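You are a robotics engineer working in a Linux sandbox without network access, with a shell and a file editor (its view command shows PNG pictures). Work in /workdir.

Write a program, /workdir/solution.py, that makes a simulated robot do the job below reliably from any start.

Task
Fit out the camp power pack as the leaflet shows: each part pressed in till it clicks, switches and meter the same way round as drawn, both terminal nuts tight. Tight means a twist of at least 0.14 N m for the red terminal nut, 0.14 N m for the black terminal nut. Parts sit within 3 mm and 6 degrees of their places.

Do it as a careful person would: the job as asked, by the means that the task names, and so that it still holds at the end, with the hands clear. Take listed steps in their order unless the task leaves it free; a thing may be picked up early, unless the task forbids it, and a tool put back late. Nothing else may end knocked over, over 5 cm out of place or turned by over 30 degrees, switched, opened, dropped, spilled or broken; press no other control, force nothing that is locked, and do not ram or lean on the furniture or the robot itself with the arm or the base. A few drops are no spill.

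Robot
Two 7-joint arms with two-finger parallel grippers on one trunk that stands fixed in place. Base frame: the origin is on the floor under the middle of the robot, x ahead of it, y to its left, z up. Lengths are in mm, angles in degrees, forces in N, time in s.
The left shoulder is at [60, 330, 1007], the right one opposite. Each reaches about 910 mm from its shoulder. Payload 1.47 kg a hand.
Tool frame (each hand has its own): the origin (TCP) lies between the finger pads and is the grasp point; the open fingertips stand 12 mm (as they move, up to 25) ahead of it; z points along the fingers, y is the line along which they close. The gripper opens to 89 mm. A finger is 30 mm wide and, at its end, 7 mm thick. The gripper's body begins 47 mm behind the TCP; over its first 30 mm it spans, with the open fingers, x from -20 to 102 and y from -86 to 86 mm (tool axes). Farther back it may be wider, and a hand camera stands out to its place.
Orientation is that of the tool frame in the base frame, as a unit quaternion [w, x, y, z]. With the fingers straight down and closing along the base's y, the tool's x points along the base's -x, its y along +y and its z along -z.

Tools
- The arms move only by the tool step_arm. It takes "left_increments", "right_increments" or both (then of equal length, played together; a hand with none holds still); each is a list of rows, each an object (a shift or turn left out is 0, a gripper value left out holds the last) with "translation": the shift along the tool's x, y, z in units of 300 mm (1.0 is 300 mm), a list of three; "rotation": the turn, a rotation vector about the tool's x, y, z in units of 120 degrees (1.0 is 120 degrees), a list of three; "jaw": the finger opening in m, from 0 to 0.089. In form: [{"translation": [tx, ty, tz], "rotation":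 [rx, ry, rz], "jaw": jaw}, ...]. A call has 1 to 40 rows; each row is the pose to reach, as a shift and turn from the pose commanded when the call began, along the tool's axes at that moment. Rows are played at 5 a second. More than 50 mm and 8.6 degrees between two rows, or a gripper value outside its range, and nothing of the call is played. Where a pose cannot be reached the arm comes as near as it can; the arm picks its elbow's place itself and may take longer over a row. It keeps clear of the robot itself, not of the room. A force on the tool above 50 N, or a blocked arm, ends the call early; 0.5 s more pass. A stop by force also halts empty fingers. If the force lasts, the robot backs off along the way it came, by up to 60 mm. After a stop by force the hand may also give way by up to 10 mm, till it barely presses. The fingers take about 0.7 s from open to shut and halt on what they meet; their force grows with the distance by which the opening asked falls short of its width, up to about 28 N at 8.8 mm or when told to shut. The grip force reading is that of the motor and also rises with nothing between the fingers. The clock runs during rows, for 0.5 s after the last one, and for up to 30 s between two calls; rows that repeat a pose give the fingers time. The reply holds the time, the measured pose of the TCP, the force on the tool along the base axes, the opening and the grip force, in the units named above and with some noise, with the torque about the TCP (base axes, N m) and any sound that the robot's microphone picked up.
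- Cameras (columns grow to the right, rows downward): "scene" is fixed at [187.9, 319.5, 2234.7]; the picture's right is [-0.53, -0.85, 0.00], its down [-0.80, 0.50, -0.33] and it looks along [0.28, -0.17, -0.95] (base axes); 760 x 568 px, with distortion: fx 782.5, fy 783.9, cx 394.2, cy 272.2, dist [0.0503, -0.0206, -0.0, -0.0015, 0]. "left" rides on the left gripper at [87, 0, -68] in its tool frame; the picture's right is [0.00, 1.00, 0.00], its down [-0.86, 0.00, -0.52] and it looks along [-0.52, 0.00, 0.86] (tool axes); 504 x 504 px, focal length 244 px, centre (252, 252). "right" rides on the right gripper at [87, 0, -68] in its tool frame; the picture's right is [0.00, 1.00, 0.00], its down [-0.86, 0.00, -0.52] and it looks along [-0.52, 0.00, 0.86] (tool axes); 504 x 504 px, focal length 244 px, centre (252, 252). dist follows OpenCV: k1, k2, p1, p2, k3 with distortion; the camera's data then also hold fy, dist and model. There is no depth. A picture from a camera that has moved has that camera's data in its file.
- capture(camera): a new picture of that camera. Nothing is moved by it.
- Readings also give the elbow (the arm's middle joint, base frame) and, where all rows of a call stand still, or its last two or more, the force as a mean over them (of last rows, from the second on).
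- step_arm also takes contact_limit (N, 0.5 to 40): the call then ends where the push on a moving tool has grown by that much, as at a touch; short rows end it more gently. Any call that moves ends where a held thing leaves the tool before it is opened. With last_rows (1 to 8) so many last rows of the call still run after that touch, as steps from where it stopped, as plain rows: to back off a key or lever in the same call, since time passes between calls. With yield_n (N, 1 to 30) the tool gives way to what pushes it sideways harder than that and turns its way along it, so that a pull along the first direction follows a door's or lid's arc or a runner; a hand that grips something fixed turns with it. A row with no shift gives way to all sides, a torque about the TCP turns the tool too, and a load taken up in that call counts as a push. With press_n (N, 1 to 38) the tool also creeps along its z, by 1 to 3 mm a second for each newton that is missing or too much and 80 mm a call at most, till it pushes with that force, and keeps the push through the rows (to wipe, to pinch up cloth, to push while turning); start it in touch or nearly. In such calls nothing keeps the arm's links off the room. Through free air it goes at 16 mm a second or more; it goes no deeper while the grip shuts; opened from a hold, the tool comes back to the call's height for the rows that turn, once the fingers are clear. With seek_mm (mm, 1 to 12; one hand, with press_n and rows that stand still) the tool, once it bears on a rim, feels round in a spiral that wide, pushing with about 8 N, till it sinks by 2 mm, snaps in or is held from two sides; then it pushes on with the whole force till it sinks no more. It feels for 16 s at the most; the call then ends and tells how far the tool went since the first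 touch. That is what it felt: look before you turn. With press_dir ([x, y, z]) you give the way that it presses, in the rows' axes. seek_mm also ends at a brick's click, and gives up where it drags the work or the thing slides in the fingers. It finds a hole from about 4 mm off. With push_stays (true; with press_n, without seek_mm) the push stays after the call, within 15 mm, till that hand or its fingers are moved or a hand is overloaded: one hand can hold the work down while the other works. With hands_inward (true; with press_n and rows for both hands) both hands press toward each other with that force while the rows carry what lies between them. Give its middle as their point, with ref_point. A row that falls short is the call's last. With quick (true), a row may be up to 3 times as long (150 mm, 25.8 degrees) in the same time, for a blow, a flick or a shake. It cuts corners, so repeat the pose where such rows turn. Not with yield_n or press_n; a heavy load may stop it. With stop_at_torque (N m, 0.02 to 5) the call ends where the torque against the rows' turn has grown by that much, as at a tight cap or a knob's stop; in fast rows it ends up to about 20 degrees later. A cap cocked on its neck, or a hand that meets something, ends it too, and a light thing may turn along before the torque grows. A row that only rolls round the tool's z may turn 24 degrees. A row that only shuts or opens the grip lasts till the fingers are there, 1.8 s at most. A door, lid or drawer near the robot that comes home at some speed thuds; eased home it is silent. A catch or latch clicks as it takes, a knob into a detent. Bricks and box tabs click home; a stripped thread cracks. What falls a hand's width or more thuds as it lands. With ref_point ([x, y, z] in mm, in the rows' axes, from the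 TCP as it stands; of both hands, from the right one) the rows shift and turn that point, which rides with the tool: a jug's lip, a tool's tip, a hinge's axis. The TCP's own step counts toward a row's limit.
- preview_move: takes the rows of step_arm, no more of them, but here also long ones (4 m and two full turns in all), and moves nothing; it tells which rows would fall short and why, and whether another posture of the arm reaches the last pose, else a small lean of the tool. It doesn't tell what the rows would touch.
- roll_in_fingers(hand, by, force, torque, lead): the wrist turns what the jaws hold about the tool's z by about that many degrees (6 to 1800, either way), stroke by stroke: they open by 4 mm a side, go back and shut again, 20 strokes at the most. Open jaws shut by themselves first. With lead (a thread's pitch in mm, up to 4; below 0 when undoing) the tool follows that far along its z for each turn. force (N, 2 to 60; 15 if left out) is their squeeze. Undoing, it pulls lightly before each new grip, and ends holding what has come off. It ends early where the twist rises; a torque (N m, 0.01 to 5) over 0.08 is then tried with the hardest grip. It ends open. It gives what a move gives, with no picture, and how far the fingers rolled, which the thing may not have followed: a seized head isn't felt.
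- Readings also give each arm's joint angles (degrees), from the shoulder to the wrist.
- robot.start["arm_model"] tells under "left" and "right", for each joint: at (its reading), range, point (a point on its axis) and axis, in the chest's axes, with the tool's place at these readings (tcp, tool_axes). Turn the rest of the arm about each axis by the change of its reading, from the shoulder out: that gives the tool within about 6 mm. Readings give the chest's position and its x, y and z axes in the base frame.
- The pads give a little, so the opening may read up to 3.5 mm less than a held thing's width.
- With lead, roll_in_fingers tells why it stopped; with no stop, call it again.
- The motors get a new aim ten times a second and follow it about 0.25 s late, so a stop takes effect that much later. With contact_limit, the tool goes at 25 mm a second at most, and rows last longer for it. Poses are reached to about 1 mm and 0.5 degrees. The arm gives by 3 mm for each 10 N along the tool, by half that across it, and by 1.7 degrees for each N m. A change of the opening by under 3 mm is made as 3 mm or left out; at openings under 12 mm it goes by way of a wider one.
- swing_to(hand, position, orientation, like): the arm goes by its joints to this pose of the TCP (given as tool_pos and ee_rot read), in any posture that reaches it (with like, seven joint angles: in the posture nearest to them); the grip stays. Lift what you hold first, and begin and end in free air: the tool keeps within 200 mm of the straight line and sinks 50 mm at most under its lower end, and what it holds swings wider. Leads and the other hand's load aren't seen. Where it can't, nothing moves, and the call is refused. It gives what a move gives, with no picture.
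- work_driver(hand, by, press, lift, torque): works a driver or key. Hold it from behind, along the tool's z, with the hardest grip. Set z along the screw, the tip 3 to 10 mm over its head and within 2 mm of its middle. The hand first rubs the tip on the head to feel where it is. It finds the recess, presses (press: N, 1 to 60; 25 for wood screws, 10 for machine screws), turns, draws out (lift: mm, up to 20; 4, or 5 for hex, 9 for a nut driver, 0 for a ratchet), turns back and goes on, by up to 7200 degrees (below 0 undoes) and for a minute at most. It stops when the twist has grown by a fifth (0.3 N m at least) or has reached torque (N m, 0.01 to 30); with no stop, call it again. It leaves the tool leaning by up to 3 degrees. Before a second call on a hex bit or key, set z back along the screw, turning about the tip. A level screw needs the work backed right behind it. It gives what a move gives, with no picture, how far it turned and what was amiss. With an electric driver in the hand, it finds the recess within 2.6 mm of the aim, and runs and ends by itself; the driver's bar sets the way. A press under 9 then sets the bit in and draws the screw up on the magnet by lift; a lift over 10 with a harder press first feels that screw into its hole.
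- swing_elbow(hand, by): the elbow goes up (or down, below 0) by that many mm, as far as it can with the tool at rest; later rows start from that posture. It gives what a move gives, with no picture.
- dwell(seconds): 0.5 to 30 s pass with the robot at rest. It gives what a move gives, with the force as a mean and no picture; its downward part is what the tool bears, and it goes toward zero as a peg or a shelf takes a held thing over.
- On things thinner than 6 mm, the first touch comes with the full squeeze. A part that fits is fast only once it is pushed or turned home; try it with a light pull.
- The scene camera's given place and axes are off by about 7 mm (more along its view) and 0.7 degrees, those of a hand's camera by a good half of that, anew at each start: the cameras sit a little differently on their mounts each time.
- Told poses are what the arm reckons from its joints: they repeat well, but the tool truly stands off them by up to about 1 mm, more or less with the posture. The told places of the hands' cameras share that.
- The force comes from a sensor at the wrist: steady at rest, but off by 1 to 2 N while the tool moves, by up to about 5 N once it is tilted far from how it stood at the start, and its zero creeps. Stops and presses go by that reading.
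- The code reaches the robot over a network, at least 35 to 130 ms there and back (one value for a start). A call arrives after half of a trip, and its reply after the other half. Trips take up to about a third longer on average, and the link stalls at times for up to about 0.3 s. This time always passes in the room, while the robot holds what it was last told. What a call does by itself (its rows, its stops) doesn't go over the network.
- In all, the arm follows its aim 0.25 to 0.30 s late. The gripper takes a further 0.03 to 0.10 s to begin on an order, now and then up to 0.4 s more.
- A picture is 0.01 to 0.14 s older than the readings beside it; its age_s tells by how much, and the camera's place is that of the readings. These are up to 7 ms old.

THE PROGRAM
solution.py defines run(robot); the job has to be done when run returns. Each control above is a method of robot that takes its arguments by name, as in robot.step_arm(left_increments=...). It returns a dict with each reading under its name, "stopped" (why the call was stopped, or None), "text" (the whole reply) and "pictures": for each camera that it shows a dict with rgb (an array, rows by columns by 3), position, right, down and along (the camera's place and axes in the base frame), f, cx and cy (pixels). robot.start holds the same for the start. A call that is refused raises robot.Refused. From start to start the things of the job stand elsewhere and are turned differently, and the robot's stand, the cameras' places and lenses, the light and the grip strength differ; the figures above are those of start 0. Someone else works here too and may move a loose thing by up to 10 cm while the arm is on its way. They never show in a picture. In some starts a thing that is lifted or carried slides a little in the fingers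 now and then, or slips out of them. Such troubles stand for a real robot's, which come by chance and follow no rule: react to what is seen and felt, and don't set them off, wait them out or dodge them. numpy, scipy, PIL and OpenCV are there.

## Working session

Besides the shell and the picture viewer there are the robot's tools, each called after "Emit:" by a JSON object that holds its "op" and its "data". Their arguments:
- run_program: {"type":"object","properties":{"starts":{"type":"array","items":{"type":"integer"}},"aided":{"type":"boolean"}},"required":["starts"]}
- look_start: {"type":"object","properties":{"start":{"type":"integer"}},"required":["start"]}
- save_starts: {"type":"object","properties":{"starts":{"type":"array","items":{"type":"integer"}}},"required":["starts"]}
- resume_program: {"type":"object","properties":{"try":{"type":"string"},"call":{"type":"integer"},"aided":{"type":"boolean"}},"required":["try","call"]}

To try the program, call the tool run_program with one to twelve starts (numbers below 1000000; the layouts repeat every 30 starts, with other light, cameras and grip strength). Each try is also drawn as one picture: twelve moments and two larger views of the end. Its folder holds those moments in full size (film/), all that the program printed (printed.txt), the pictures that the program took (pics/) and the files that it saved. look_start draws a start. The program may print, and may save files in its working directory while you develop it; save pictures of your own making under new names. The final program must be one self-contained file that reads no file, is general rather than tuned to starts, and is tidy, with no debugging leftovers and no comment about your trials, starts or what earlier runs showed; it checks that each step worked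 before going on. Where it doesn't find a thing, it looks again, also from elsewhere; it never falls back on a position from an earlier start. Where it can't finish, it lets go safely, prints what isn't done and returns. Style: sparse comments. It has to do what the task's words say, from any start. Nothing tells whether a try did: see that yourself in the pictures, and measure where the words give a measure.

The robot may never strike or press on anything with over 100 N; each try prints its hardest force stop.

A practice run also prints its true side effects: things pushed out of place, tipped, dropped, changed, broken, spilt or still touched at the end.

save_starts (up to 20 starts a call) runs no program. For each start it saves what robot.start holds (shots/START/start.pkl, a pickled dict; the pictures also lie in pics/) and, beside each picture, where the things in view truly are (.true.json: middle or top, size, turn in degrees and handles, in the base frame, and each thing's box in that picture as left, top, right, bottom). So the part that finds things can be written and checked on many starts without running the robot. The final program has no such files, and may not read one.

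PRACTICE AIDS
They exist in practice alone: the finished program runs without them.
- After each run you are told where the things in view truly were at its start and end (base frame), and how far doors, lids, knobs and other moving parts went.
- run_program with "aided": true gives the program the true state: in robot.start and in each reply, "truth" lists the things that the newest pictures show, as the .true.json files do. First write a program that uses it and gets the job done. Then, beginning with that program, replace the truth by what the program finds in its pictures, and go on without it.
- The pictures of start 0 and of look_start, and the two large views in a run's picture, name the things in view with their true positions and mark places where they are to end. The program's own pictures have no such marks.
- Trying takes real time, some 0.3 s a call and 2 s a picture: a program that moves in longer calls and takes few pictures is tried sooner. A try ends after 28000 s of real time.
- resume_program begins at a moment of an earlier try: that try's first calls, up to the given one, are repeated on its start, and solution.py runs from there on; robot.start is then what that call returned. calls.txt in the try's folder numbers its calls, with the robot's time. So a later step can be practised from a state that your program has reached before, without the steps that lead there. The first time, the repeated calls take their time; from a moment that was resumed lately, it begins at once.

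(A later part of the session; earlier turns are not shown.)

```bash
cd /workdir && cat src/d_arm.py; grep -n -i "refus" runs/035_start83/trace.txt | head -30; cat dev/off.py | head -80
```

```text
# ---------------------------------------------------------------- the arms

LENS = pose(np.column_stack([EY, (-0.857, 0, -0.515), (-0.515, 0, 0.857)]), (87, 0, -68))
WIDE_OPEN = 88.0
JOINT_STIFFNESS = np.array([1500.0, 1500, 1000, 1000, 1000, 800, 800])


def other(hand):
    return HANDS[hand == "left"]


def tip(opening):
    """How far the fingertips stand ahead of the TCP."""
    return 12.0 + 55.0 * (np.sqrt(1 - ((opening / 2 - 8.2) / 55.0) ** 2) - 0.752)


@functools.lru_cache(maxsize=256)
def hand_blocks(opening, sweep=0.0):
    """The hand in its tool frame, drawn out backward by `sweep`; the pads and their backs come first."""
    h, t = opening / 2, tip(opening)
    finger = [((-15, h, t - 37), (15, h + 7, t)), ((-9, h + 7, t - 37), (9, h + 13.5, t - 9)),
              ((-14, h, t - 72), (14, h + 20, t - 37)), ((-8, h + 20, t - 100), (8, h + 34, t - 45)),
              ((-7, h + 34, t - 100), (7, min(h + 53, 87), t - 57))]
    body = [((-21, -53, -70), (29, 53, -47)), ((-28, -53, -95), (32, 53, -70)), ((-38, -54, -175), (38, 54, -95)),
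            ((-55, -17, -119), (-25, 17, -81)), ((72, -18, -99), (111, 18, -63)), ((36, -8, -127), (85, 8, -86)),
            ((-42, -42, -290), (42, 42, -175))]
    flip = np.array([1, -1, 1])
    out = np.array([block(lo * f, hi * f) for lo, hi in np.array(finger) for f in (1, flip)] + [block(*b) for b in body])
    out[:, 3:, 2] += (-sweep / 2, sweep / 2)
    return out


def beams(a, b, radius):
    """Blocks round the lines from points a to points b."""
    x = unit(b - a)
    y = unit(np.cross(x, (0.02, 0.03, 1.0)))
    half = np.full(a.shape, float(radius))
    half[:, 0] = np.linalg.norm(b - a, axis=1) / 2 + 0.8 * radius
    return np.stack([x, y, np.cross(x, y), (a + b) / 2, half], 1)


class Arm:
    """Kinematics of one arm, for many postures at once."""

    def __init__(self, model, chest):
        self.points, self.axes = np.array(model["point"]) + chest, unit(model["axis"])
        self.at, self.limits = np.array(model["at"]), np.array(model["range"]).T
        self.tool = pose(np.array(model["tool_axes"]).T, np.array(model["tcp"]) + chest)
        self.cross = np.cross(np.eye(3), self.axes[:, None])
        self.shoulder, self.sign = self.points[0], np.sign(self.axes[0, 2])

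    def forward(self, q):
        """Tool poses, and a point on each joint's axis with its direction."""
        turn = np.radians(q - self.at)[..., None, None]
        steps = np.tile(np.eye(4), (len(q), 7, 1, 1))
        steps[..., :3, :3] += np.sin(turn) * self.cross + (1 - np.cos(turn)) * (self.cross @ self.cross)
        steps[..., :3, 3] = self.points - np.einsum("njab,jb->nja", steps[..., :3, :3], self.points)
        for k in range(1, 7):
            steps[:, k] = steps[:, k - 1] @ steps[:, k]
        points = np.einsum("njab,jb->nja", steps[..., :3, :3], self.points) + steps[..., :3, 3]
        return steps[:, 6] @ self.tool, points, np.einsum("njab,jb->nja", steps[..., :3, :3], self.axes)

    def links(self, q):
        """Blocks round the wrist and the forearm."""
        T, points, _ = self.forward(q)
        wrist = points[:, 5]
        on_axis = T[:, :3, 3] + T[:, :3, 2] * ((wrist - T[:, :3, 3]) * T[:, :3, 2]).sum(1, keepdims=True)
        return np.stack([beams(on_axis, wrist, 46), beams(wrist, points[:, 3], 60)], 1)

    def give(self, q):
        """Shift and turn of the tool for each newton on it, along the base's axes."""
        T, points, axes = (a[0] for a in self.forward(q[None]))
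        J = np.c_[np.cross(axes, T[:3, 3] - points) / 1000, axes]
        joints = J.T @ (J[:, :3] / JOINT_STIFFNESS[:, None])
        wrist = T[:3, :3] @ np.diag([0.15, 0.15, 0.3]) @ T[:3, :3].T
        return np.vstack([joints[:3] * 1000 + wrist, np.degrees(joints[3:])])

    def apart(self, T):
        """How far the hand keeps from the other arm's column."""
        ends = np.array([T[:, :3, 3], T[:, :3, 3] - 200 * T[:, :3, 2]]) - self.shoulder * (1, -1, 1)
        return np.linalg.norm(ends[..., :2], axis=2).min(0)

    def seed(self, T):
        to = T[:, :3, 3] - 247 * T[:, :3, 2] - self.shoulder
        q = np.tile([0.0, 10, 0, 95, 0, 70, 0], (len(T), 1))
        q[:, 0] = self.sign * np.degrees(np.arctan2(to[:, 1], to[:, 0]))
        now, _, axes = self.forward(q)
        rest = Rotation.from_matrix(T[:, :3, :3] @ now[:, :3, :3].transpose(0, 2, 1)).as_quat()
        q[:, 6] = wrap(2 * np.degrees(np.arctan2((rest[:, :3] * axes[:, 6]).sum(1), rest[:, 3])))
        return q

    def solve(self, T, seed=None):
        """Postures for tool poses, and the strain of each (infinite where out of reach)."""
        T = np.asarray(T).reshape(-1, 4, 4)
        if not len(T):
            return np.zeros((0, 7)), np.zeros(0)
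        q = self.seed(T) if seed is None else np.array(np.broadcast_to(seed, (len(T), 7)), float)
        for k in range(24):
            now, points, axes = self.forward(q)
            miss = np.c_[(T[:, :3, 3] - now[:, :3, 3]) / 300,
                         Rotation.from_matrix(T[:, :3, :3] @ now[:, :3, :3].transpose(0, 2, 1)).as_rotvec()]
            J = np.concatenate([np.cross(axes, now[:, None, :3, 3] - points) / 300, axes], 2)
            ease = -np.radians(q) * (0, 0, 0.5, 0, 0.2, 0, 0) * (k < 16 and seed is None)
            square = J.transpose(0, 2, 1) @ J + 0.002 * np.eye(6)
            step = ease + (J @ np.linalg.solve(square, (miss - (ease[:, None] @ J)[:, 0])[..., None]))[..., 0]
            q += np.degrees(step) * np.minimum(1, 0.4 / (np.abs(step).max(1, keepdims=True) + 1e-9))
            q[:, 3] = np.maximum(q[:, 3], 27)
            if seed is None:
                q[:, 6] = wrap(q[:, 6])
        spare = np.minimum(q - self.limits[0], self.limits[1] - q).min(1)
        strain = (np.maximum(0, 25 - spare) / 12 + np.maximum(0, 62 - q[:, 3]) / 12 + 3 * ramp(self.apart(T), 330, 250)
                  + np.maximum(0, 25 - q[:, 5]) / 15 + np.abs(q[:, 4]) / 90 + np.abs(q[:, 6]) / 400)
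        reached = (np.linalg.norm(miss, axis=1) < 0.003) & (spare > 5) & (q[:, 3] > 32) & (np.abs(q[:, 0]) < 125)
        return q, np.where(reached & (self.apart(T) > 250), strain, np.inf)


class Body:
    """The robot and its latest readings."""

    def __init__(self, robot):
        self.robot, self.now = robot, dict(robot.start)
        chest = np.array(robot.start["chest position"])
        self.arms = {h: Arm(robot.start["arm_model"][h], chest) for h in HANDS}
        self.cameras = {h: Camera() for h in HANDS}
        self.clicked = False

    def call(self, name, **arguments):
        reply = getattr(self.robot, name)(**arguments)
        self.now.update(reply)
        self.clicked |= bool(re.search(r"heard:.*(snap|click)", reply.get("text", "")))
        return reply

    def tool(self, hand):
        w, x, y, z = self.now[hand + "_ee_rot"]
        return pose(Rotation.from_quat([x, y, z, w]).as_matrix(), self.now[hand + "_tool_pos"])

    def joints(self, hand):
        return np.array(self.now[hand + "_joint angles"], float)

    def opening(self, hand):
        return float(self.now[hand + "_opening"])

    def force(self, hand):
        return np.array(self.now[hand + "_ft_force"], float)

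    def blocks(self, hand):
        return np.concatenate([moved(hand_blocks(self.opening(hand)), self.tool(hand)),
                               self.arms[hand].links(self.joints(hand)[None])[0]])

    def play(self, hand, poses, jaw=None, hold=0, **options):
        """Takes the tool through poses, one a row, counted from where it is now."""
        back = inv(self.tool(hand))
        grip = {} if jaw is None else {"jaw": float(np.clip(jaw, 0, WIDE_OPEN)) / 1000}
        rows = [dict(translation=((back @ T)[:3, 3] / 300).tolist(),
                     rotation=(turn_of((back @ T)[:3, :3]) / 120).tolist(), **grip) for T in poses]
        return self.call("step_arm", **{hand + "_increments": rows + rows[-1:] * hold}, **options)

    def line(self, hand, goal, speed=200.0, hold=0, **options):
        """Moves the tool straight to a pose."""
        start = self.tool(hand)
        distance, turn = gap(start, goal)
        count = int(np.clip(np.ceil(max(distance / speed * 5, turn / 8)), 1, 40 - hold))
        return self.play(hand, [blend(start, goal, k / count) for k in range(1, count + 1)], hold=hold, **options)

    def jaws(self, hand, opening):
        row = {"jaw": float(np.clip(opening, 0, WIDE_OPEN)) / 1000}
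        return self.call("step_arm", **{hand + "_increments": [row, row]})

    def swing(self, hand, goal, q):
        x, y, z, w = Rotation.from_matrix(goal[:3, :3]).as_quat().tolist()
        return self.call("swing_to", hand=hand, position=goal[:3, 3].tolist(), orientation=[w, x, y, z],
                         like=[float(a) for a in q])

    def view(self, hand, reply):
        in_sight = np.concatenate([self.blocks(hand)[:11], self.blocks(other(hand))])
        return View(reply["pictures"][hand], self.cameras[hand], self.tool(hand), in_sight)

    def picture(self, hand):
        self.call("dwell", seconds=0.5)
        return self.view(hand, self.call("capture", camera=hand))
34:REFUSED swing_to it found no way there; nothing moved
35:REFUSED swing_to it found no way there; nothing moved
36:REFUSED swing_to it found no way there; nothing moved
37:REFUSED swing_to it found no way there; nothing moved
38:REFUSED swing_to it found no way there; nothing moved
39:TROUBLE in fit: the arm refused the swing
43:REFUSED swing_to it found no way there; nothing moved
131:REFUSED swing_to it found no way there; nothing moved
132:REFUSED swing_to it found no way there; nothing moved
133:REFUSED swing_to it found no way there; nothing moved
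134:REFUSED swing_to it found no way there; nothing moved
135:REFUSED swing_to it found no way there; nothing moved
136:TROUBLE in fit: the arm refused the swing
140:REFUSED swing_to it found no way there; nothing moved
215:REFUSED swing_to it found no way there; nothing moved
288:REFUSED swing_to it found no way there; nothing moved
289:REFUSED swing_to it found no way there; nothing moved
290:REFUSED swing_to it found no way there; nothing moved
291:REFUSED swing_to it found no way there; nothing moved
292:REFUSED swing_to it found no way there; nothing moved
293:TROUBLE in fit: the arm refused the swing
from build import *; from geo import start, truth; import time, pickle, sys, glob
from sheet import sheet, up
exec(source())
np.set_printoptions(suppress=True,precision=2,linewidth=170)
def load_views(run,body=None):
    n=int(run.split('start')[1]); s=start(n%30)
    class R: start=s
    b=body or Mover(R); vs=[]
    for hand,pic,now in pickle.load(open(f'/workdir/runs/{run}/log.pkl','rb')):
        pic=dict(pic); pic['rgb']=cv2.imdecode(np.frombuffer(pic['rgb'],np.uint8),1); b.now.update(now)
        v=View(pic,b.cameras[hand],b.tool(hand),np.concatenate([b.blocks(hand)[:11],b.blocks(other(hand))])); v.hand=hand; v.now=now; vs.append(v)
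    return b,vs
def overlay(v,items,k=2,crop=None):
    im=up(v.rgb,k).copy()
    for shape,T,paint in items:
        for p in Outline(v,shape,T,paint).uv: cv2.circle(im,tuple(np.round(((p+.5)*k-.5)*16).astype(int)),10,(0,255,255),-1,cv2.LINE_AA,4)
    if crop is not None:
        c=np.clip(v.project(crop[0]).round().astype(int),crop[1],504-crop[1]); h=crop[1]
        im=im[(c[1]-h)*k:(c[1]+h)*k,(c[0]-h)*k:(c[0]+h)*k]
    return im
def lying(kind, xy, yaw, rest=0):
    T = kind.rests[rest]
    h = heading(T[:3, 2]) if abs(T[2, 2]) < 0.9 else 0
    return pose(rot(EZ, yaw - h), (*xy, TABLE)) @ T
def true_things(n):
    out=[]
    for t in truth(n%30):
        w=t['name'].split()
        kind,col={'fuse':(FUSE,w[0]),'module':(SWITCH,w[0]),'relay':(RELAY,'grey'),'meter':(METER,'white'),'outlet':(USB,'blue') if w[0]=='usb' else (LIGHTER,'black')}[w[-1]]
        out.append(Thing(kind,col,lying(kind,t['centre'][:2],t['yaw']+(180 if t['tilt']>45 else 0))))
    return out
def surveyed(run):
    import os
    b,vs=load_views(run); n=int(run.split('start')[1]); f=f'/tmp/cal_{run}.pkl'
    half=len(vs)//2
    if not os.path.exists(f):
        pack=pickle.load(open('/workdir/dev/packs.pkl','rb'))[n%30]; cal=vs[0:4]+vs[half:half+4]
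        pack=calibrate([vs[0],vs[half]],pack,(6,4,3)); pack=calibrate(cal,pack,(10,7,5,3,2,1.5))
        pickle.dump((pack,{h:b.cameras[h].offset for h in HANDS}),open(f,'wb'))
    pack,off=pickle.load(open(f,'rb')); b.world.pack=pack
    for h in HANDS:
        b.cameras[h].offset=off[h]; px=[]
        for v in vs:
            if v.hand==h:
                v.nudge=np.zeros(3); v.update()
                g=np.stack(np.meshgrid(np.arange(-560,560,10.),np.arange(-180,200,10.),-85.),-1).reshape(-1,3)
                uv=v.project(apply(pack,g)); uv=uv[v.inside(uv,4)].round().astype(int); hid=v.hidden|v.mask([apply(pack,PACK.points)],4)
                uv=uv[~hid[uv[:,1],uv[:,0]]]; px.append(v.rgb[uv[:,1],uv[:,0]])
        b.cameras[h].grey=np.median(np.vstack(px),0)
    for v in vs: v.update()
    return b,vs
def prepared(run):
    b,vs=surveyed(run); w=b.world; learn_grey(vs,w.pack); w.table,w.leaflet,_=find_table(vs,w.pack); return b,vs
def compare(things,n):
    errs=[]; bad=[]
    for t in true_things(n):
        c=[x for x in things if np.linalg.norm(x.middle[:2]-t.middle[:2])<15]
        if len(c)!=1 or c[0].kind is not t.kind or c[0].colour!=t.colour or abs(c[0].pose[2,2]-t.pose[2,2])>.2: bad.append((str(t),[str(x) for x in c],t.middle.round())); continue
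        x=c[0]; d=x.middle[:2]-t.middle[:2]
        if t.kind.turns and t.pose[2,2]>.9: a=wrap((heading(x.pose[:3,0])-heading(t.pose[:3,0]))*t.kind.turns)/t.kind.turns
        elif t.kind.turns: a=wrap(heading(x.pose[:3,2])-heading(t.pose[:3,2]))
        else: a=0
        errs.append((np.linalg.norm(d),abs(a),str(t)))
    return errs,bad
KINDS={k.name:k for k,_ in STOCK}
def load_world(n,w=None):
    d=pickle.load(open(f'/workdir/dev/worlds/{n%30}.pkl','rb')); things=[]
    for k,c,T,f in d['things']:
        t=Thing(KINDS[k],c,T); t.fit=f; things.append(t)
    if w is not None: w.pack,w.leaflet,w.table,w.things=d['pack'],d['leaflet'],d['table'],things
    return things
def crops(sights,t,count=3,size=200,text=None):
    out=[]
    for s in best_sights(sights,t.middle,30,count=count):
        v=s.view; h=int(np.clip(1.9*t.kind.radius*v.f/np.linalg.norm(t.middle-v.eye),16,200)); k=size/(2*h)
        c=np.clip(v.project(t.middle).round().astype(int),h,504-h); im=np.clip(s.image*170,0,255).astype(np.uint8); im[s.hidden]=im[s.hidden]*(.7,.7,1)
        im=cv2.resize(im[c[1]-h:c[1]+h,c[0]-h:c[0]+h],(size,size),interpolation=cv2.INTER_CUBIC)
        for p in Outline(v,t.kind.shape,t.pose,t.colour).uv: cv2.circle(im,tuple(np.round(((p-c+h+.5)*k-.5)*16).astype(int)),9,(0,255,255),-1,cv2.LINE_AA,4)
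        cv2.putText(im,text or f'{t} {t.fit:.2f}',(2,14),0,.45,(255,255,0),1); out.append(im)
    return out+[np.zeros((size,size,3),np.uint8)]*(count-len(out))
```

```bash
cd /workdir && sed -n 20,50p runs/035_start83/trace.txt | cut -c1-260; echo ......; sed -n 122,142p runs/035_start83/trace.txt | cut -c1-260; echo ....; sed -n 280,300p runs/035_start83/trace.txt | cut -c1-260
```

```text
   14 [819|918] swing r  p=[470.2, 83.9, 1209.8] f=[-1.2, -0.2, 1.9] o=36.5/0.0 q=[10, 4, 25, 86, 32, 69, 32]  
   15 [822|922]  r  p=[590.9, 202.5, 930.0] f=[-1.2, -0.7, 1.3] o=36.5/0.1 q=[23, 45, 24, 74, 23, 41, 25]  
   17 picture #1 left
   19 picture #2 right
LOCATE 0 [-0.1 -0.1  0.1] [ 0.  -0.1 -0. ]
LOCATE 0 [ 0.4  0.3 -0.1] [-0.  -0.1  0.1]
   20 [826|927]  r  p=[590.2, 221.4, 904.1] f=[-0.9, -0.7, 1.8] o=36.5/0.1 q=[26, 50, 22, 70, 22, 39, 27]  
   21 [829|929]  r {'contact_limit': 5.0} p=[590.8, 250.5, 870.0] f=[-0.8, -0.8, 1.6] o=36.5/0.0 q=[30, 57, 21, 62, 20, 39, 28]  
   22 [830|931]  r  p=[590.5, 250.7, 869.9] f=[-1.2, -0.9, 1.8] o=24.0/28.3 q=[30, 57, 21, 62, 20, 39, 28]  
   23 [832|933]  l  p=[601.7, 296.0, 844.9] f=[-0.4, -0.6, 1.2] o=33.9/0.1 q=[-16, 28, 7, 105, 42, 62, 36]  
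   24 [834|934]  l  p=[602.0, 345.0, 903.1] f=[-0.2, -0.6, 1.0] o=33.9/0.0 q=[-20, 25, 4, 99, 38, 72, 38]  
FIT
   25 [836|937] swing l  p=[250.4, 610.2, 1060.0] f=[0.0, 0.3, 0.1] o=33.9/0.0 q=[-55, -28, 0, 128, 0, 80, 0]  
   26 [837|939]  r  p=[590.7, 250.4, 917.0] f=[-1.3, -1.0, 2.1] o=24.0/28.1 q=[30, 54, 21, 60, 19, 43, 31]  
REFUSED swing_to it found no way there; nothing moved
REFUSED swing_to it found no way there; nothing moved
REFUSED swing_to it found no way there; nothing moved
REFUSED swing_to it found no way there; nothing moved
REFUSED swing_to it found no way there; nothing moved
TROUBLE in fit: the arm refused the swing
RECOVER
SET_ASIDE
LAY_DOWN
REFUSED swing_to it found no way there; nothing moved
   27 [840|944] swing r  p=[556.0, 148.1, 880.2] f=[-0.4, -0.1, 1.1] o=24.0/27.7 q=[36, 38, 9, 82, -2, 46, -33]  
   28 [842|947] swing r  p=[541.8, -2.0, 882.6] f=[0.3, 0.8, 0.6] o=24.0/27.9 q=[44, 22, -6, 105, -20, 48, -98]  
   29 [843|948]  r  p=[541.3, -2.1, 837.4] f=[0.2, 0.9, 0.4] o=24.0/27.7 q=[44, 26, -6, 107, -21, 42, -96]  
   31 picture #3 right
LOCATE 0 [ 0.4 -0.3  0.2] [-0.   0.1  0. ]
   32 [848|953]  r {'contact_limit': 4.0} p=[542.1, -2.2, 788.3] f=[0.0, 0.7, 0.6] o=24.0/27.9 q=[44, 32, -6, 108, -23, 37, -93] TOUCH 
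   33 [849|953]  r  p=[542.0, -2.2, 788.3] f=[0.3, 0.8, 0.5] o=38.1/0.0 q=[44, 32, -6, 108, -23, 37, -93]  
......
LOCATE 0 [-0.1 -0.6  0.5] [-0.   0.1  0. ]
   89 [937|1056]  r  p=[595.8, 214.5, 899.9] f=[-1.2, -0.6, 2.0] o=36.0/0.0 q=[24, 49, 23, 73, 31, 36, 14]  
   90 [940|1059]  r {'contact_limit': 5.0} p=[594.7, 246.4, 868.0] f=[-1.3, -0.9, 1.9] o=36.0/0.1 q=[28, 56, 22, 66, 29, 35, 16]  
   91 [941|1060]  r  p=[595.8, 246.4, 868.3] f=[-1.1, -0.7, 2.2] o=24.0/28.2 q=[28, 56, 22, 66, 29, 35, 16]  
   92 [942|1062]  l  p=[599.6, 295.4, 849.8] f=[0.0, -0.9, 1.1] o=33.9/0.1 q=[-20, 30, 10, 104, 44, 65, -139]  
   93 [944|1063]  l  p=[599.0, 347.6, 903.3] f=[-0.2, -0.5, 1.4] o=33.9/0.1 q=[-24, 27, 8, 99, 40, 75, -137]  
FIT
   94 [947|1066] swing l  p=[249.1, 609.3, 1060.0] f=[0.2, 0.2, 0.3] o=33.9/0.1 q=[-55, -28, 0, 128, 0, 80, 0]  
   95 [948|1068]  r  p=[594.7, 246.4, 944.8] f=[-0.8, -0.2, 1.1] o=24.0/28.6 q=[29, 50, 20, 63, 27, 42, 22]  
REFUSED swing_to it found no way there; nothing moved
REFUSED swing_to it found no way there; nothing moved
REFUSED swing_to it found no way there; nothing moved
REFUSED swing_to it found no way there; nothing moved
REFUSED swing_to it found no way there; nothing moved
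TROUBLE in fit: the arm refused the swing
RECOVER
SET_ASIDE
LAY_DOWN
REFUSED swing_to it found no way there; nothing moved
   96 [951|1073] swing r  p=[558.3, 145.4, 894.2] f=[-0.7, -0.4, 0.5] o=24.0/28.0 q=[35, 37, 9, 83, 7, 46, -41]  
   97 [953|1075] swing r  p=[542.0, -2.3, 882.0] f=[0.6, 0.9, -0.5] o=24.0/27.9 q=[41, 23, -4, 102, -12, 51, -105]  
....
   206 [1110|1261]  r  p=[599.7, 216.7, 899.2] f=[-1.0, -0.6, 1.8] o=44.0/0.0 q=[25, 50, 22, 70, 25, 39, 109]  
   207 [1112|1264]  r {'contact_limit': 5.0} p=[600.0, 245.8, 864.7] f=[-1.1, -0.7, 1.3] o=44.0/0.0 q=[29, 58, 21, 62, 24, 38, 111]  
   208 [1114|1266]  r  p=[599.9, 245.8, 864.6] f=[-1.5, -0.8, 1.6] o=32.0/28.2 q=[29, 58, 21, 62, 24, 38, 111]  
   209 [1115|1267]  l  p=[599.9, 294.9, 851.1] f=[0.0, -0.4, 1.1] o=33.9/0.1 q=[-17, 28, 7, 105, 43, 64, -126]  
   210 [1116|1269]  l  p=[599.6, 344.9, 906.8] f=[0.2, -0.6, 0.9] o=33.9/0.0 q=[-21, 25, 5, 99, 39, 74, -124]  
FIT
   211 [1120|1273] swing l  p=[248.8, 610.2, 1059.5] f=[0.5, 0.4, 0.0] o=33.9/0.0 q=[-56, -27, 0, 128, 0, 80, 0]  
   212 [1121|1275]  r  p=[600.5, 245.9, 944.6] f=[-0.6, -0.5, 1.7] o=32.0/28.0 q=[30, 53, 19, 58, 22, 46, 116]  
REFUSED swing_to it found no way there; nothing moved
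REFUSED swing_to it found no way there; nothing moved
REFUSED swing_to it found no way there; nothing moved
REFUSED swing_to it found no way there; nothing moved
REFUSED swing_to it found no way there; nothing moved
TROUBLE in fit: the arm refused the swing
RECOVER
SET_ASIDE
LAY_DOWN
   213 [1124|1281] swing r  p=[546.9, -4.7, 880.0] f=[-0.1, 0.3, 0.4] o=32.0/27.9 q=[36, 24, -1, 102, -4, 50, 38]  
   214 [1125|1283]  r  p=[547.5, -5.2, 836.1] f=[-0.5, 0.2, 0.5] o=32.0/28.4 q=[35, 27, -1, 104, -4, 44, 38]  
   216 picture #21 right
LOCATE 0 [-0.2  0.4  0.1] [0.  0.2 0.1]
```

```bash
cd /workdir && cat src/k_hands.py
```

```text
# ---------------------------------------------------------------- taking, passing and laying down

class Handler(Watcher):
    """Takes things from the table, passes them between the hands and lays them down."""

    def __init__(self, robot):
        super().__init__(robot)
        self.zero = {h: self.force(h) for h in HANDS}

    def load(self, hand):
        return self.force(hand) - self.zero[hand]

    def bear(self, hand, force):
        """Moves the arm's aim so that the tool pushes straight down with a force."""
        step = self.arms[hand].give(self.joints(hand)) @ (self.load(hand) * (0.7, 0.7, 1) - force * EZ)
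        tool = self.tool(hand)
        goal = pose(rotvec(np.radians(step[3:])) @ tool[:3, :3], tool[:3, 3] + step[:3])
        self.check(hand, self.play(hand, [blend(tool, goal, 0.5), goal], hold=1))

    def unload(self, hand, limit=3.5):
        for _ in range(3):
            if np.linalg.norm(self.load(hand)) > limit:
                self.bear(hand, 0.0)

    def feel(self, hand, goal, limit=4.0):
        """Moves gently toward a pose; True if the tool touched something on the way."""
        reply = self.line(hand, goal, 25, contact_limit=limit)
        self.check(hand, reply)
        return bool(reply["stopped"])

    def lower(self, hand, depth):
        return self.feel(hand, shift(z=-depth) @ self.tool(hand))

    def rise(self, hand, height):
        self.check(hand, self.line(hand, shift(z=height) @ self.tool(hand), 100))

    def pull_out(self, hand):
        """Draws the hand and what it holds straight up; False if that is fast."""
        self.unload(hand)
        fast = self.feel(hand, shift(z=35) @ self.tool(hand), 12.0)
        self.unload(hand)
        return not fast

    def open_to(self, hand, opening):
        change = abs(self.opening(hand) - opening)
        if 1.2 < change < 3.5:
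            self.jaws(hand, opening + 8)
        if change > 1.2:
            self.jaws(hand, opening)

    def grip(self, hand, thing, grasp, slack=0.0):
        """Comes in along the fingers and shuts them; returns where the thing then sits in them."""
        goal, self.zero[hand] = thing.pose @ grasp.pose, self.force(hand)
        opening, snug, fault = self.opening(hand), grasp.snug and not slack, None
        self.go(hand, goal @ shift(z=-45), 100)
        if self.feel(hand, goal, 5.0) and gap(self.tool(hand), goal)[0] > 2.5 + slack:
            fault = "met something on their way to"
        else:
            miss = (inv(self.tool(hand)) @ goal)[:3, 3] * (1, 0, 1)
            self.jaws(hand, grasp.width - 12 if snug else 0)
            if (grasp.width - 3.5 if snug else 5) < self.opening(hand) < grasp.width + 3.5 + slack:
                return shift(*miss) @ inv(grasp.pose)
            self.jaws(hand, opening)
        if self.now[hand + "_gripper_force"] > 8:  # something is wedged between the fingers
            self.jaws(hand, self.opening(hand) + 10)
        self.line(hand, goal @ shift(z=-STAND_OFF), 100)
        self.balked[hand].append(goal)
        raise Trouble(f"the fingers {fault or 'did not close as expected on'} the {thing}")

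    def let_go(self, hand, play):
        """Opens the fingers; returns the thing, with the pose that it is left in."""
        hold, self.held[hand] = self.held[hand], None
        hold.thing.pose = self.tool(hand) @ hold.pose
        self.jaws(hand, hold.width + play)
        return hold.thing

    def close_in(self, kind, colour):
        """Brings a hand before the thing that is to be taken next, until a picture bears out the plan."""
        stay, looked, searched = None, False, False
        for _ in range(8):
            things = self.candidates(kind, colour)
            plan = self.plan(things, stay)
            if isinstance(plan, Slide) or not np.isfinite(plan.cost):
                if looked and plan.thing:
                    return plan
                if looked and (searched or not self.missing()):
                    raise Trouble(f"there is no way to take the {colour} {kind.name}")
                if looked:
                    self.search(*self.missing()[-1])
                    searched = True
                    continue
                thing = plan.thing or things[0]
                self.look_at(thing.middle, 190, 160, thing)
                stay, looked = None, True
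                continue
            hand, thing, before = plan.hand, plan.thing, plan.pose
            self.park(other(hand))
            self.open_to(hand, plan.opening)
            self.travel(hand, before @ shift(z=-STAND_OFF), plan.q)
            label = str(thing)
            seen = thing in self.review([self.picture(hand)], thing.middle, target=thing)
            vague = thing.fit < 0.48 and thing.kind is not COVER and not self.world.on_pack(thing.middle)
            if not seen or vague or str(thing) != label:
                if thing in self.world.things and thing not in self.look_at(thing.middle, 190, 130, thing):
                    self.forget(thing)
                elif thing in self.world.things and str(thing) == label and np.all(np.array(gap(plan.pose, before)) < (3, 5)):
                    self.park(other(hand))
                    self.travel(hand, plan.pose @ shift(z=-STAND_OFF), plan.q)
                    return plan
                stay = None
                continue
            change = np.array(gap(plan.pose, before))
            if stay and np.all(change < (1, 2)) or np.all(change < (8, 10)) and np.isfinite(
                    self.rate(hand, [plan.pose], plan.opening, margin=-0.5)[1][0]):
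                return plan
            stay = hand
        raise Trouble(f"the {colour} {kind.name} is not where it seemed to be")

    def fetch(self, kind, colour):
        """Lifts a part, moving it or others about first where that is needed; returns the hand."""
        for _ in range(9):
            plan = self.close_in(kind, colour)
            if self.world.on_pack(plan.thing.middle):
                self.known = {}
            if isinstance(plan, Slide):
                self.slide(plan)
                continue
            self.take(plan)
            if plan.target is None:
                return plan.hand
            self.lay_down(plan.hand, plan.target)
        raise Trouble(f"the {colour} {kind.name} cannot be brought within reach")

    def slide(self, plan):
        hand, thing, start, origin = plan.hand, plan.thing, plan.start, plan.thing.middle
        if plan.means == "stick":
            self.stick_hand = hand
            try:
                self.fetch(COVER, "clear")
            finally:
                self.stick_hand = None
        else:
            self.jaws(hand, 0)
        self.park(other(hand))
        self.travel(hand, shift(z=35) @ start)
        self.zero[hand] = self.force(hand)
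        landed = self.lower(hand, 52) and self.tool(hand)[2, 3] < start[2, 3] + 5
        if landed:
            self.play(hand, [shift(z=-2.0 if plan.means == "drag" else 2.2) @ self.tool(hand)], hold=1)
            before = self.tool(hand)[:3, 3]
            self.feel(hand, shift(*plan.move) @ self.tool(hand), 10.0)
            gone = (self.tool(hand)[:3, 3] - before) @ unit(plan.move) - 9 * (plan.means != "drag")
            thing.pose = shift(*(max(gone, 0) * unit(plan.move))) @ thing.pose
            if plan.means != "drag":
                self.line(hand, shift(*(-6 * unit(plan.move))) @ self.tool(hand))
        self.rise(hand, 50)
        if self.held[hand]:
            self.set_aside(hand)
        if thing not in self.look_at(thing.middle, 220, 160, thing):
            self.forget(thing)
        if np.linalg.norm(thing.middle - origin) < 15:
            self.balked[hand].append(start)

    def take(self, plan):
        hand, thing, on_pack = plan.hand, plan.thing, self.world.on_pack(plan.thing.middle)
        in_hand = self.grip(hand, thing, plan.grasp, 9.0 * self.world.in_doubt(thing))
        self.world.things.remove(thing)
        self.held[hand] = Hold(thing, in_hand, plan.grasp.width if plan.grasp.snug and not on_pack else self.opening(hand),
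                               thing.kind.rests[thing.rest])
        if on_pack and not self.pull_out(hand):
            self.balked[hand].append(plan.pose)
            raise Trouble(f"the {thing} does not come off the pack")
        self.rise(hand, 10 if on_pack else 45)

    def lay_down(self, hand, target):
        """Sets what a hand holds on the table at a pose, and looks how it lies."""
        hold = self.held[hand]
        self.travel(hand, shift(z=50) @ target @ inv(hold.pose))
        view = self.picture(hand)
        self.check(hand, self.now)
        self.review([view], target[:3, 3])
        self.has_slid(hand, view)
        self.locate(hand, view)
        if clearance(moved(hold.thing.kind.shape.blocks, target[None]), self.world.obstacles(floor=TABLE - 100))[0] < 6:
            raise Trouble("the spot on the table is taken")
        self.zero[hand] = self.force(hand)
        self.lower(hand, 68)
        thing = self.let_go(hand, PLAY[0])
        thing.pose = pose(target[:3, :3], (*thing.pose[:2, 3], target[2, 3]))
        self.world.things.append(thing)
        self.go(hand, self.tool(hand) @ shift(z=-STAND_OFF), 100)
        self.review([self.picture(hand)], thing.middle, target=thing)

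    def set_aside(self, hand):
        """Lays down what a hand holds, wherever there is room."""
        hold = self.held[hand]
        hold.thing.pose = self.tool(hand) @ hold.pose
        spots, cost = self.free_spots(hold.thing)
        cost = cost + self.far_from(hand, spots) + self.far_from(other(hand), spots) / 3
        R = tool_axes(0) @ hold.pose[:3, :3]
        P = hold.thing.kind.shape.points @ R.T
        for rest, lift in itertools.product((hold.rest, pose(R, -np.r_[P.mean(0)[:2], P[:, 2].min()])), (0, 5, 15)):
            poses, total = self.berths(hold.thing, rest, spots, cost)
            total = total + self.rate(hand, shift(z=lift) @ poses @ inv(hold.pose), hold.width + PLAY[0])[1]
            if np.isfinite(total).any():
                return self.lay_down(hand, poses[np.argmin(total)])
        raise Trouble(f"there is no room for the {hold.thing}")

    def hand_over(self, giver):
        """Passes a part that is held by its foot to the other hand, which takes it by its head."""
        taker, hold = other(giver), self.held[giver]
        thing, last = hold.thing, None
        for _ in range(4):
            cost, grasp, X, q = self.passing(giver, thing.kind, inv(hold.pose), hold.width, last is not None)
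            if not np.isfinite(cost):
                raise Trouble(f"there is no way to hand over the {thing}")
            stand_off = X @ grasp.pose @ shift(z=-STAND_OFF)
            if last is not None and np.all(np.array(gap(stand_off, last)) < (6, 7)):
                break
            if q is not None:
                self.park(taker)
                self.travel(giver, X @ inv(hold.pose), q[giver])
            self.open_to(taker, grasp.width + 12)
            self.travel(taker, stand_off, q and q[taker])
            own, view = self.picture(giver), self.picture(taker)
            self.check(giver, self.now)
            self.has_slid(giver, own)
            self.locate(giver, own)
            self.locate(giver, view, sigma=(1.3, 1.3, 1.3, 0.5, 0.5, 0.5))
            if thing.kind is SWITCH:
                self.read_switch(giver, view)
            last = stand_off
        else:
            raise Trouble(f"the {thing} does not stay put in the fingers")
        thing.pose = self.tool(giver) @ hold.pose
        self.held[taker] = Hold(thing, self.grip(taker, thing, grasp), grasp.width, pose())
        self.let_go(giver, 8)
        self.go(giver, self.tool(giver) @ shift(z=-STAND_OFF), 100)
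        self.check(taker, self.now)

    def read_switch(self, hand, view):
        """Tells from a switch's face which way round it is, and its colour."""
        hold = self.held[hand]
        T = self.tool(hand) @ hold.pose
        patch = np.array([(x, y, 29.5) for x in np.linspace(-3, 3, 5) for y in np.linspace(-3, 3, 9)])
        ends = [view.read(view.project(apply(T, patch + (0, y, 0)))[None])[0] for y in (7.5, -7.5, 0)]
        white = [np.sort(rgb.min(1) / rgb.max(1))[-12:].mean() for rgb in ends[:2]]
        if abs(white[0] - white[1]) < 0.12:
            raise Trouble("the switch's mark is not to be seen")
        if white[1] > white[0]:
            hold.pose = hold.pose @ pose(rot(EZ, 180))
            hold.rest = hold.rest @ pose(rot(EZ, 180))
        like = likeness(ends[2][None])
        colour = max(by_kind(STOCK)[SWITCH], key=lambda name: like[name].mean())
        if colour != hold.thing.colour and like[colour].mean() > 0.3:
            hold.thing.colour = colour
            raise Trouble(f"this is the {colour} switch")
```

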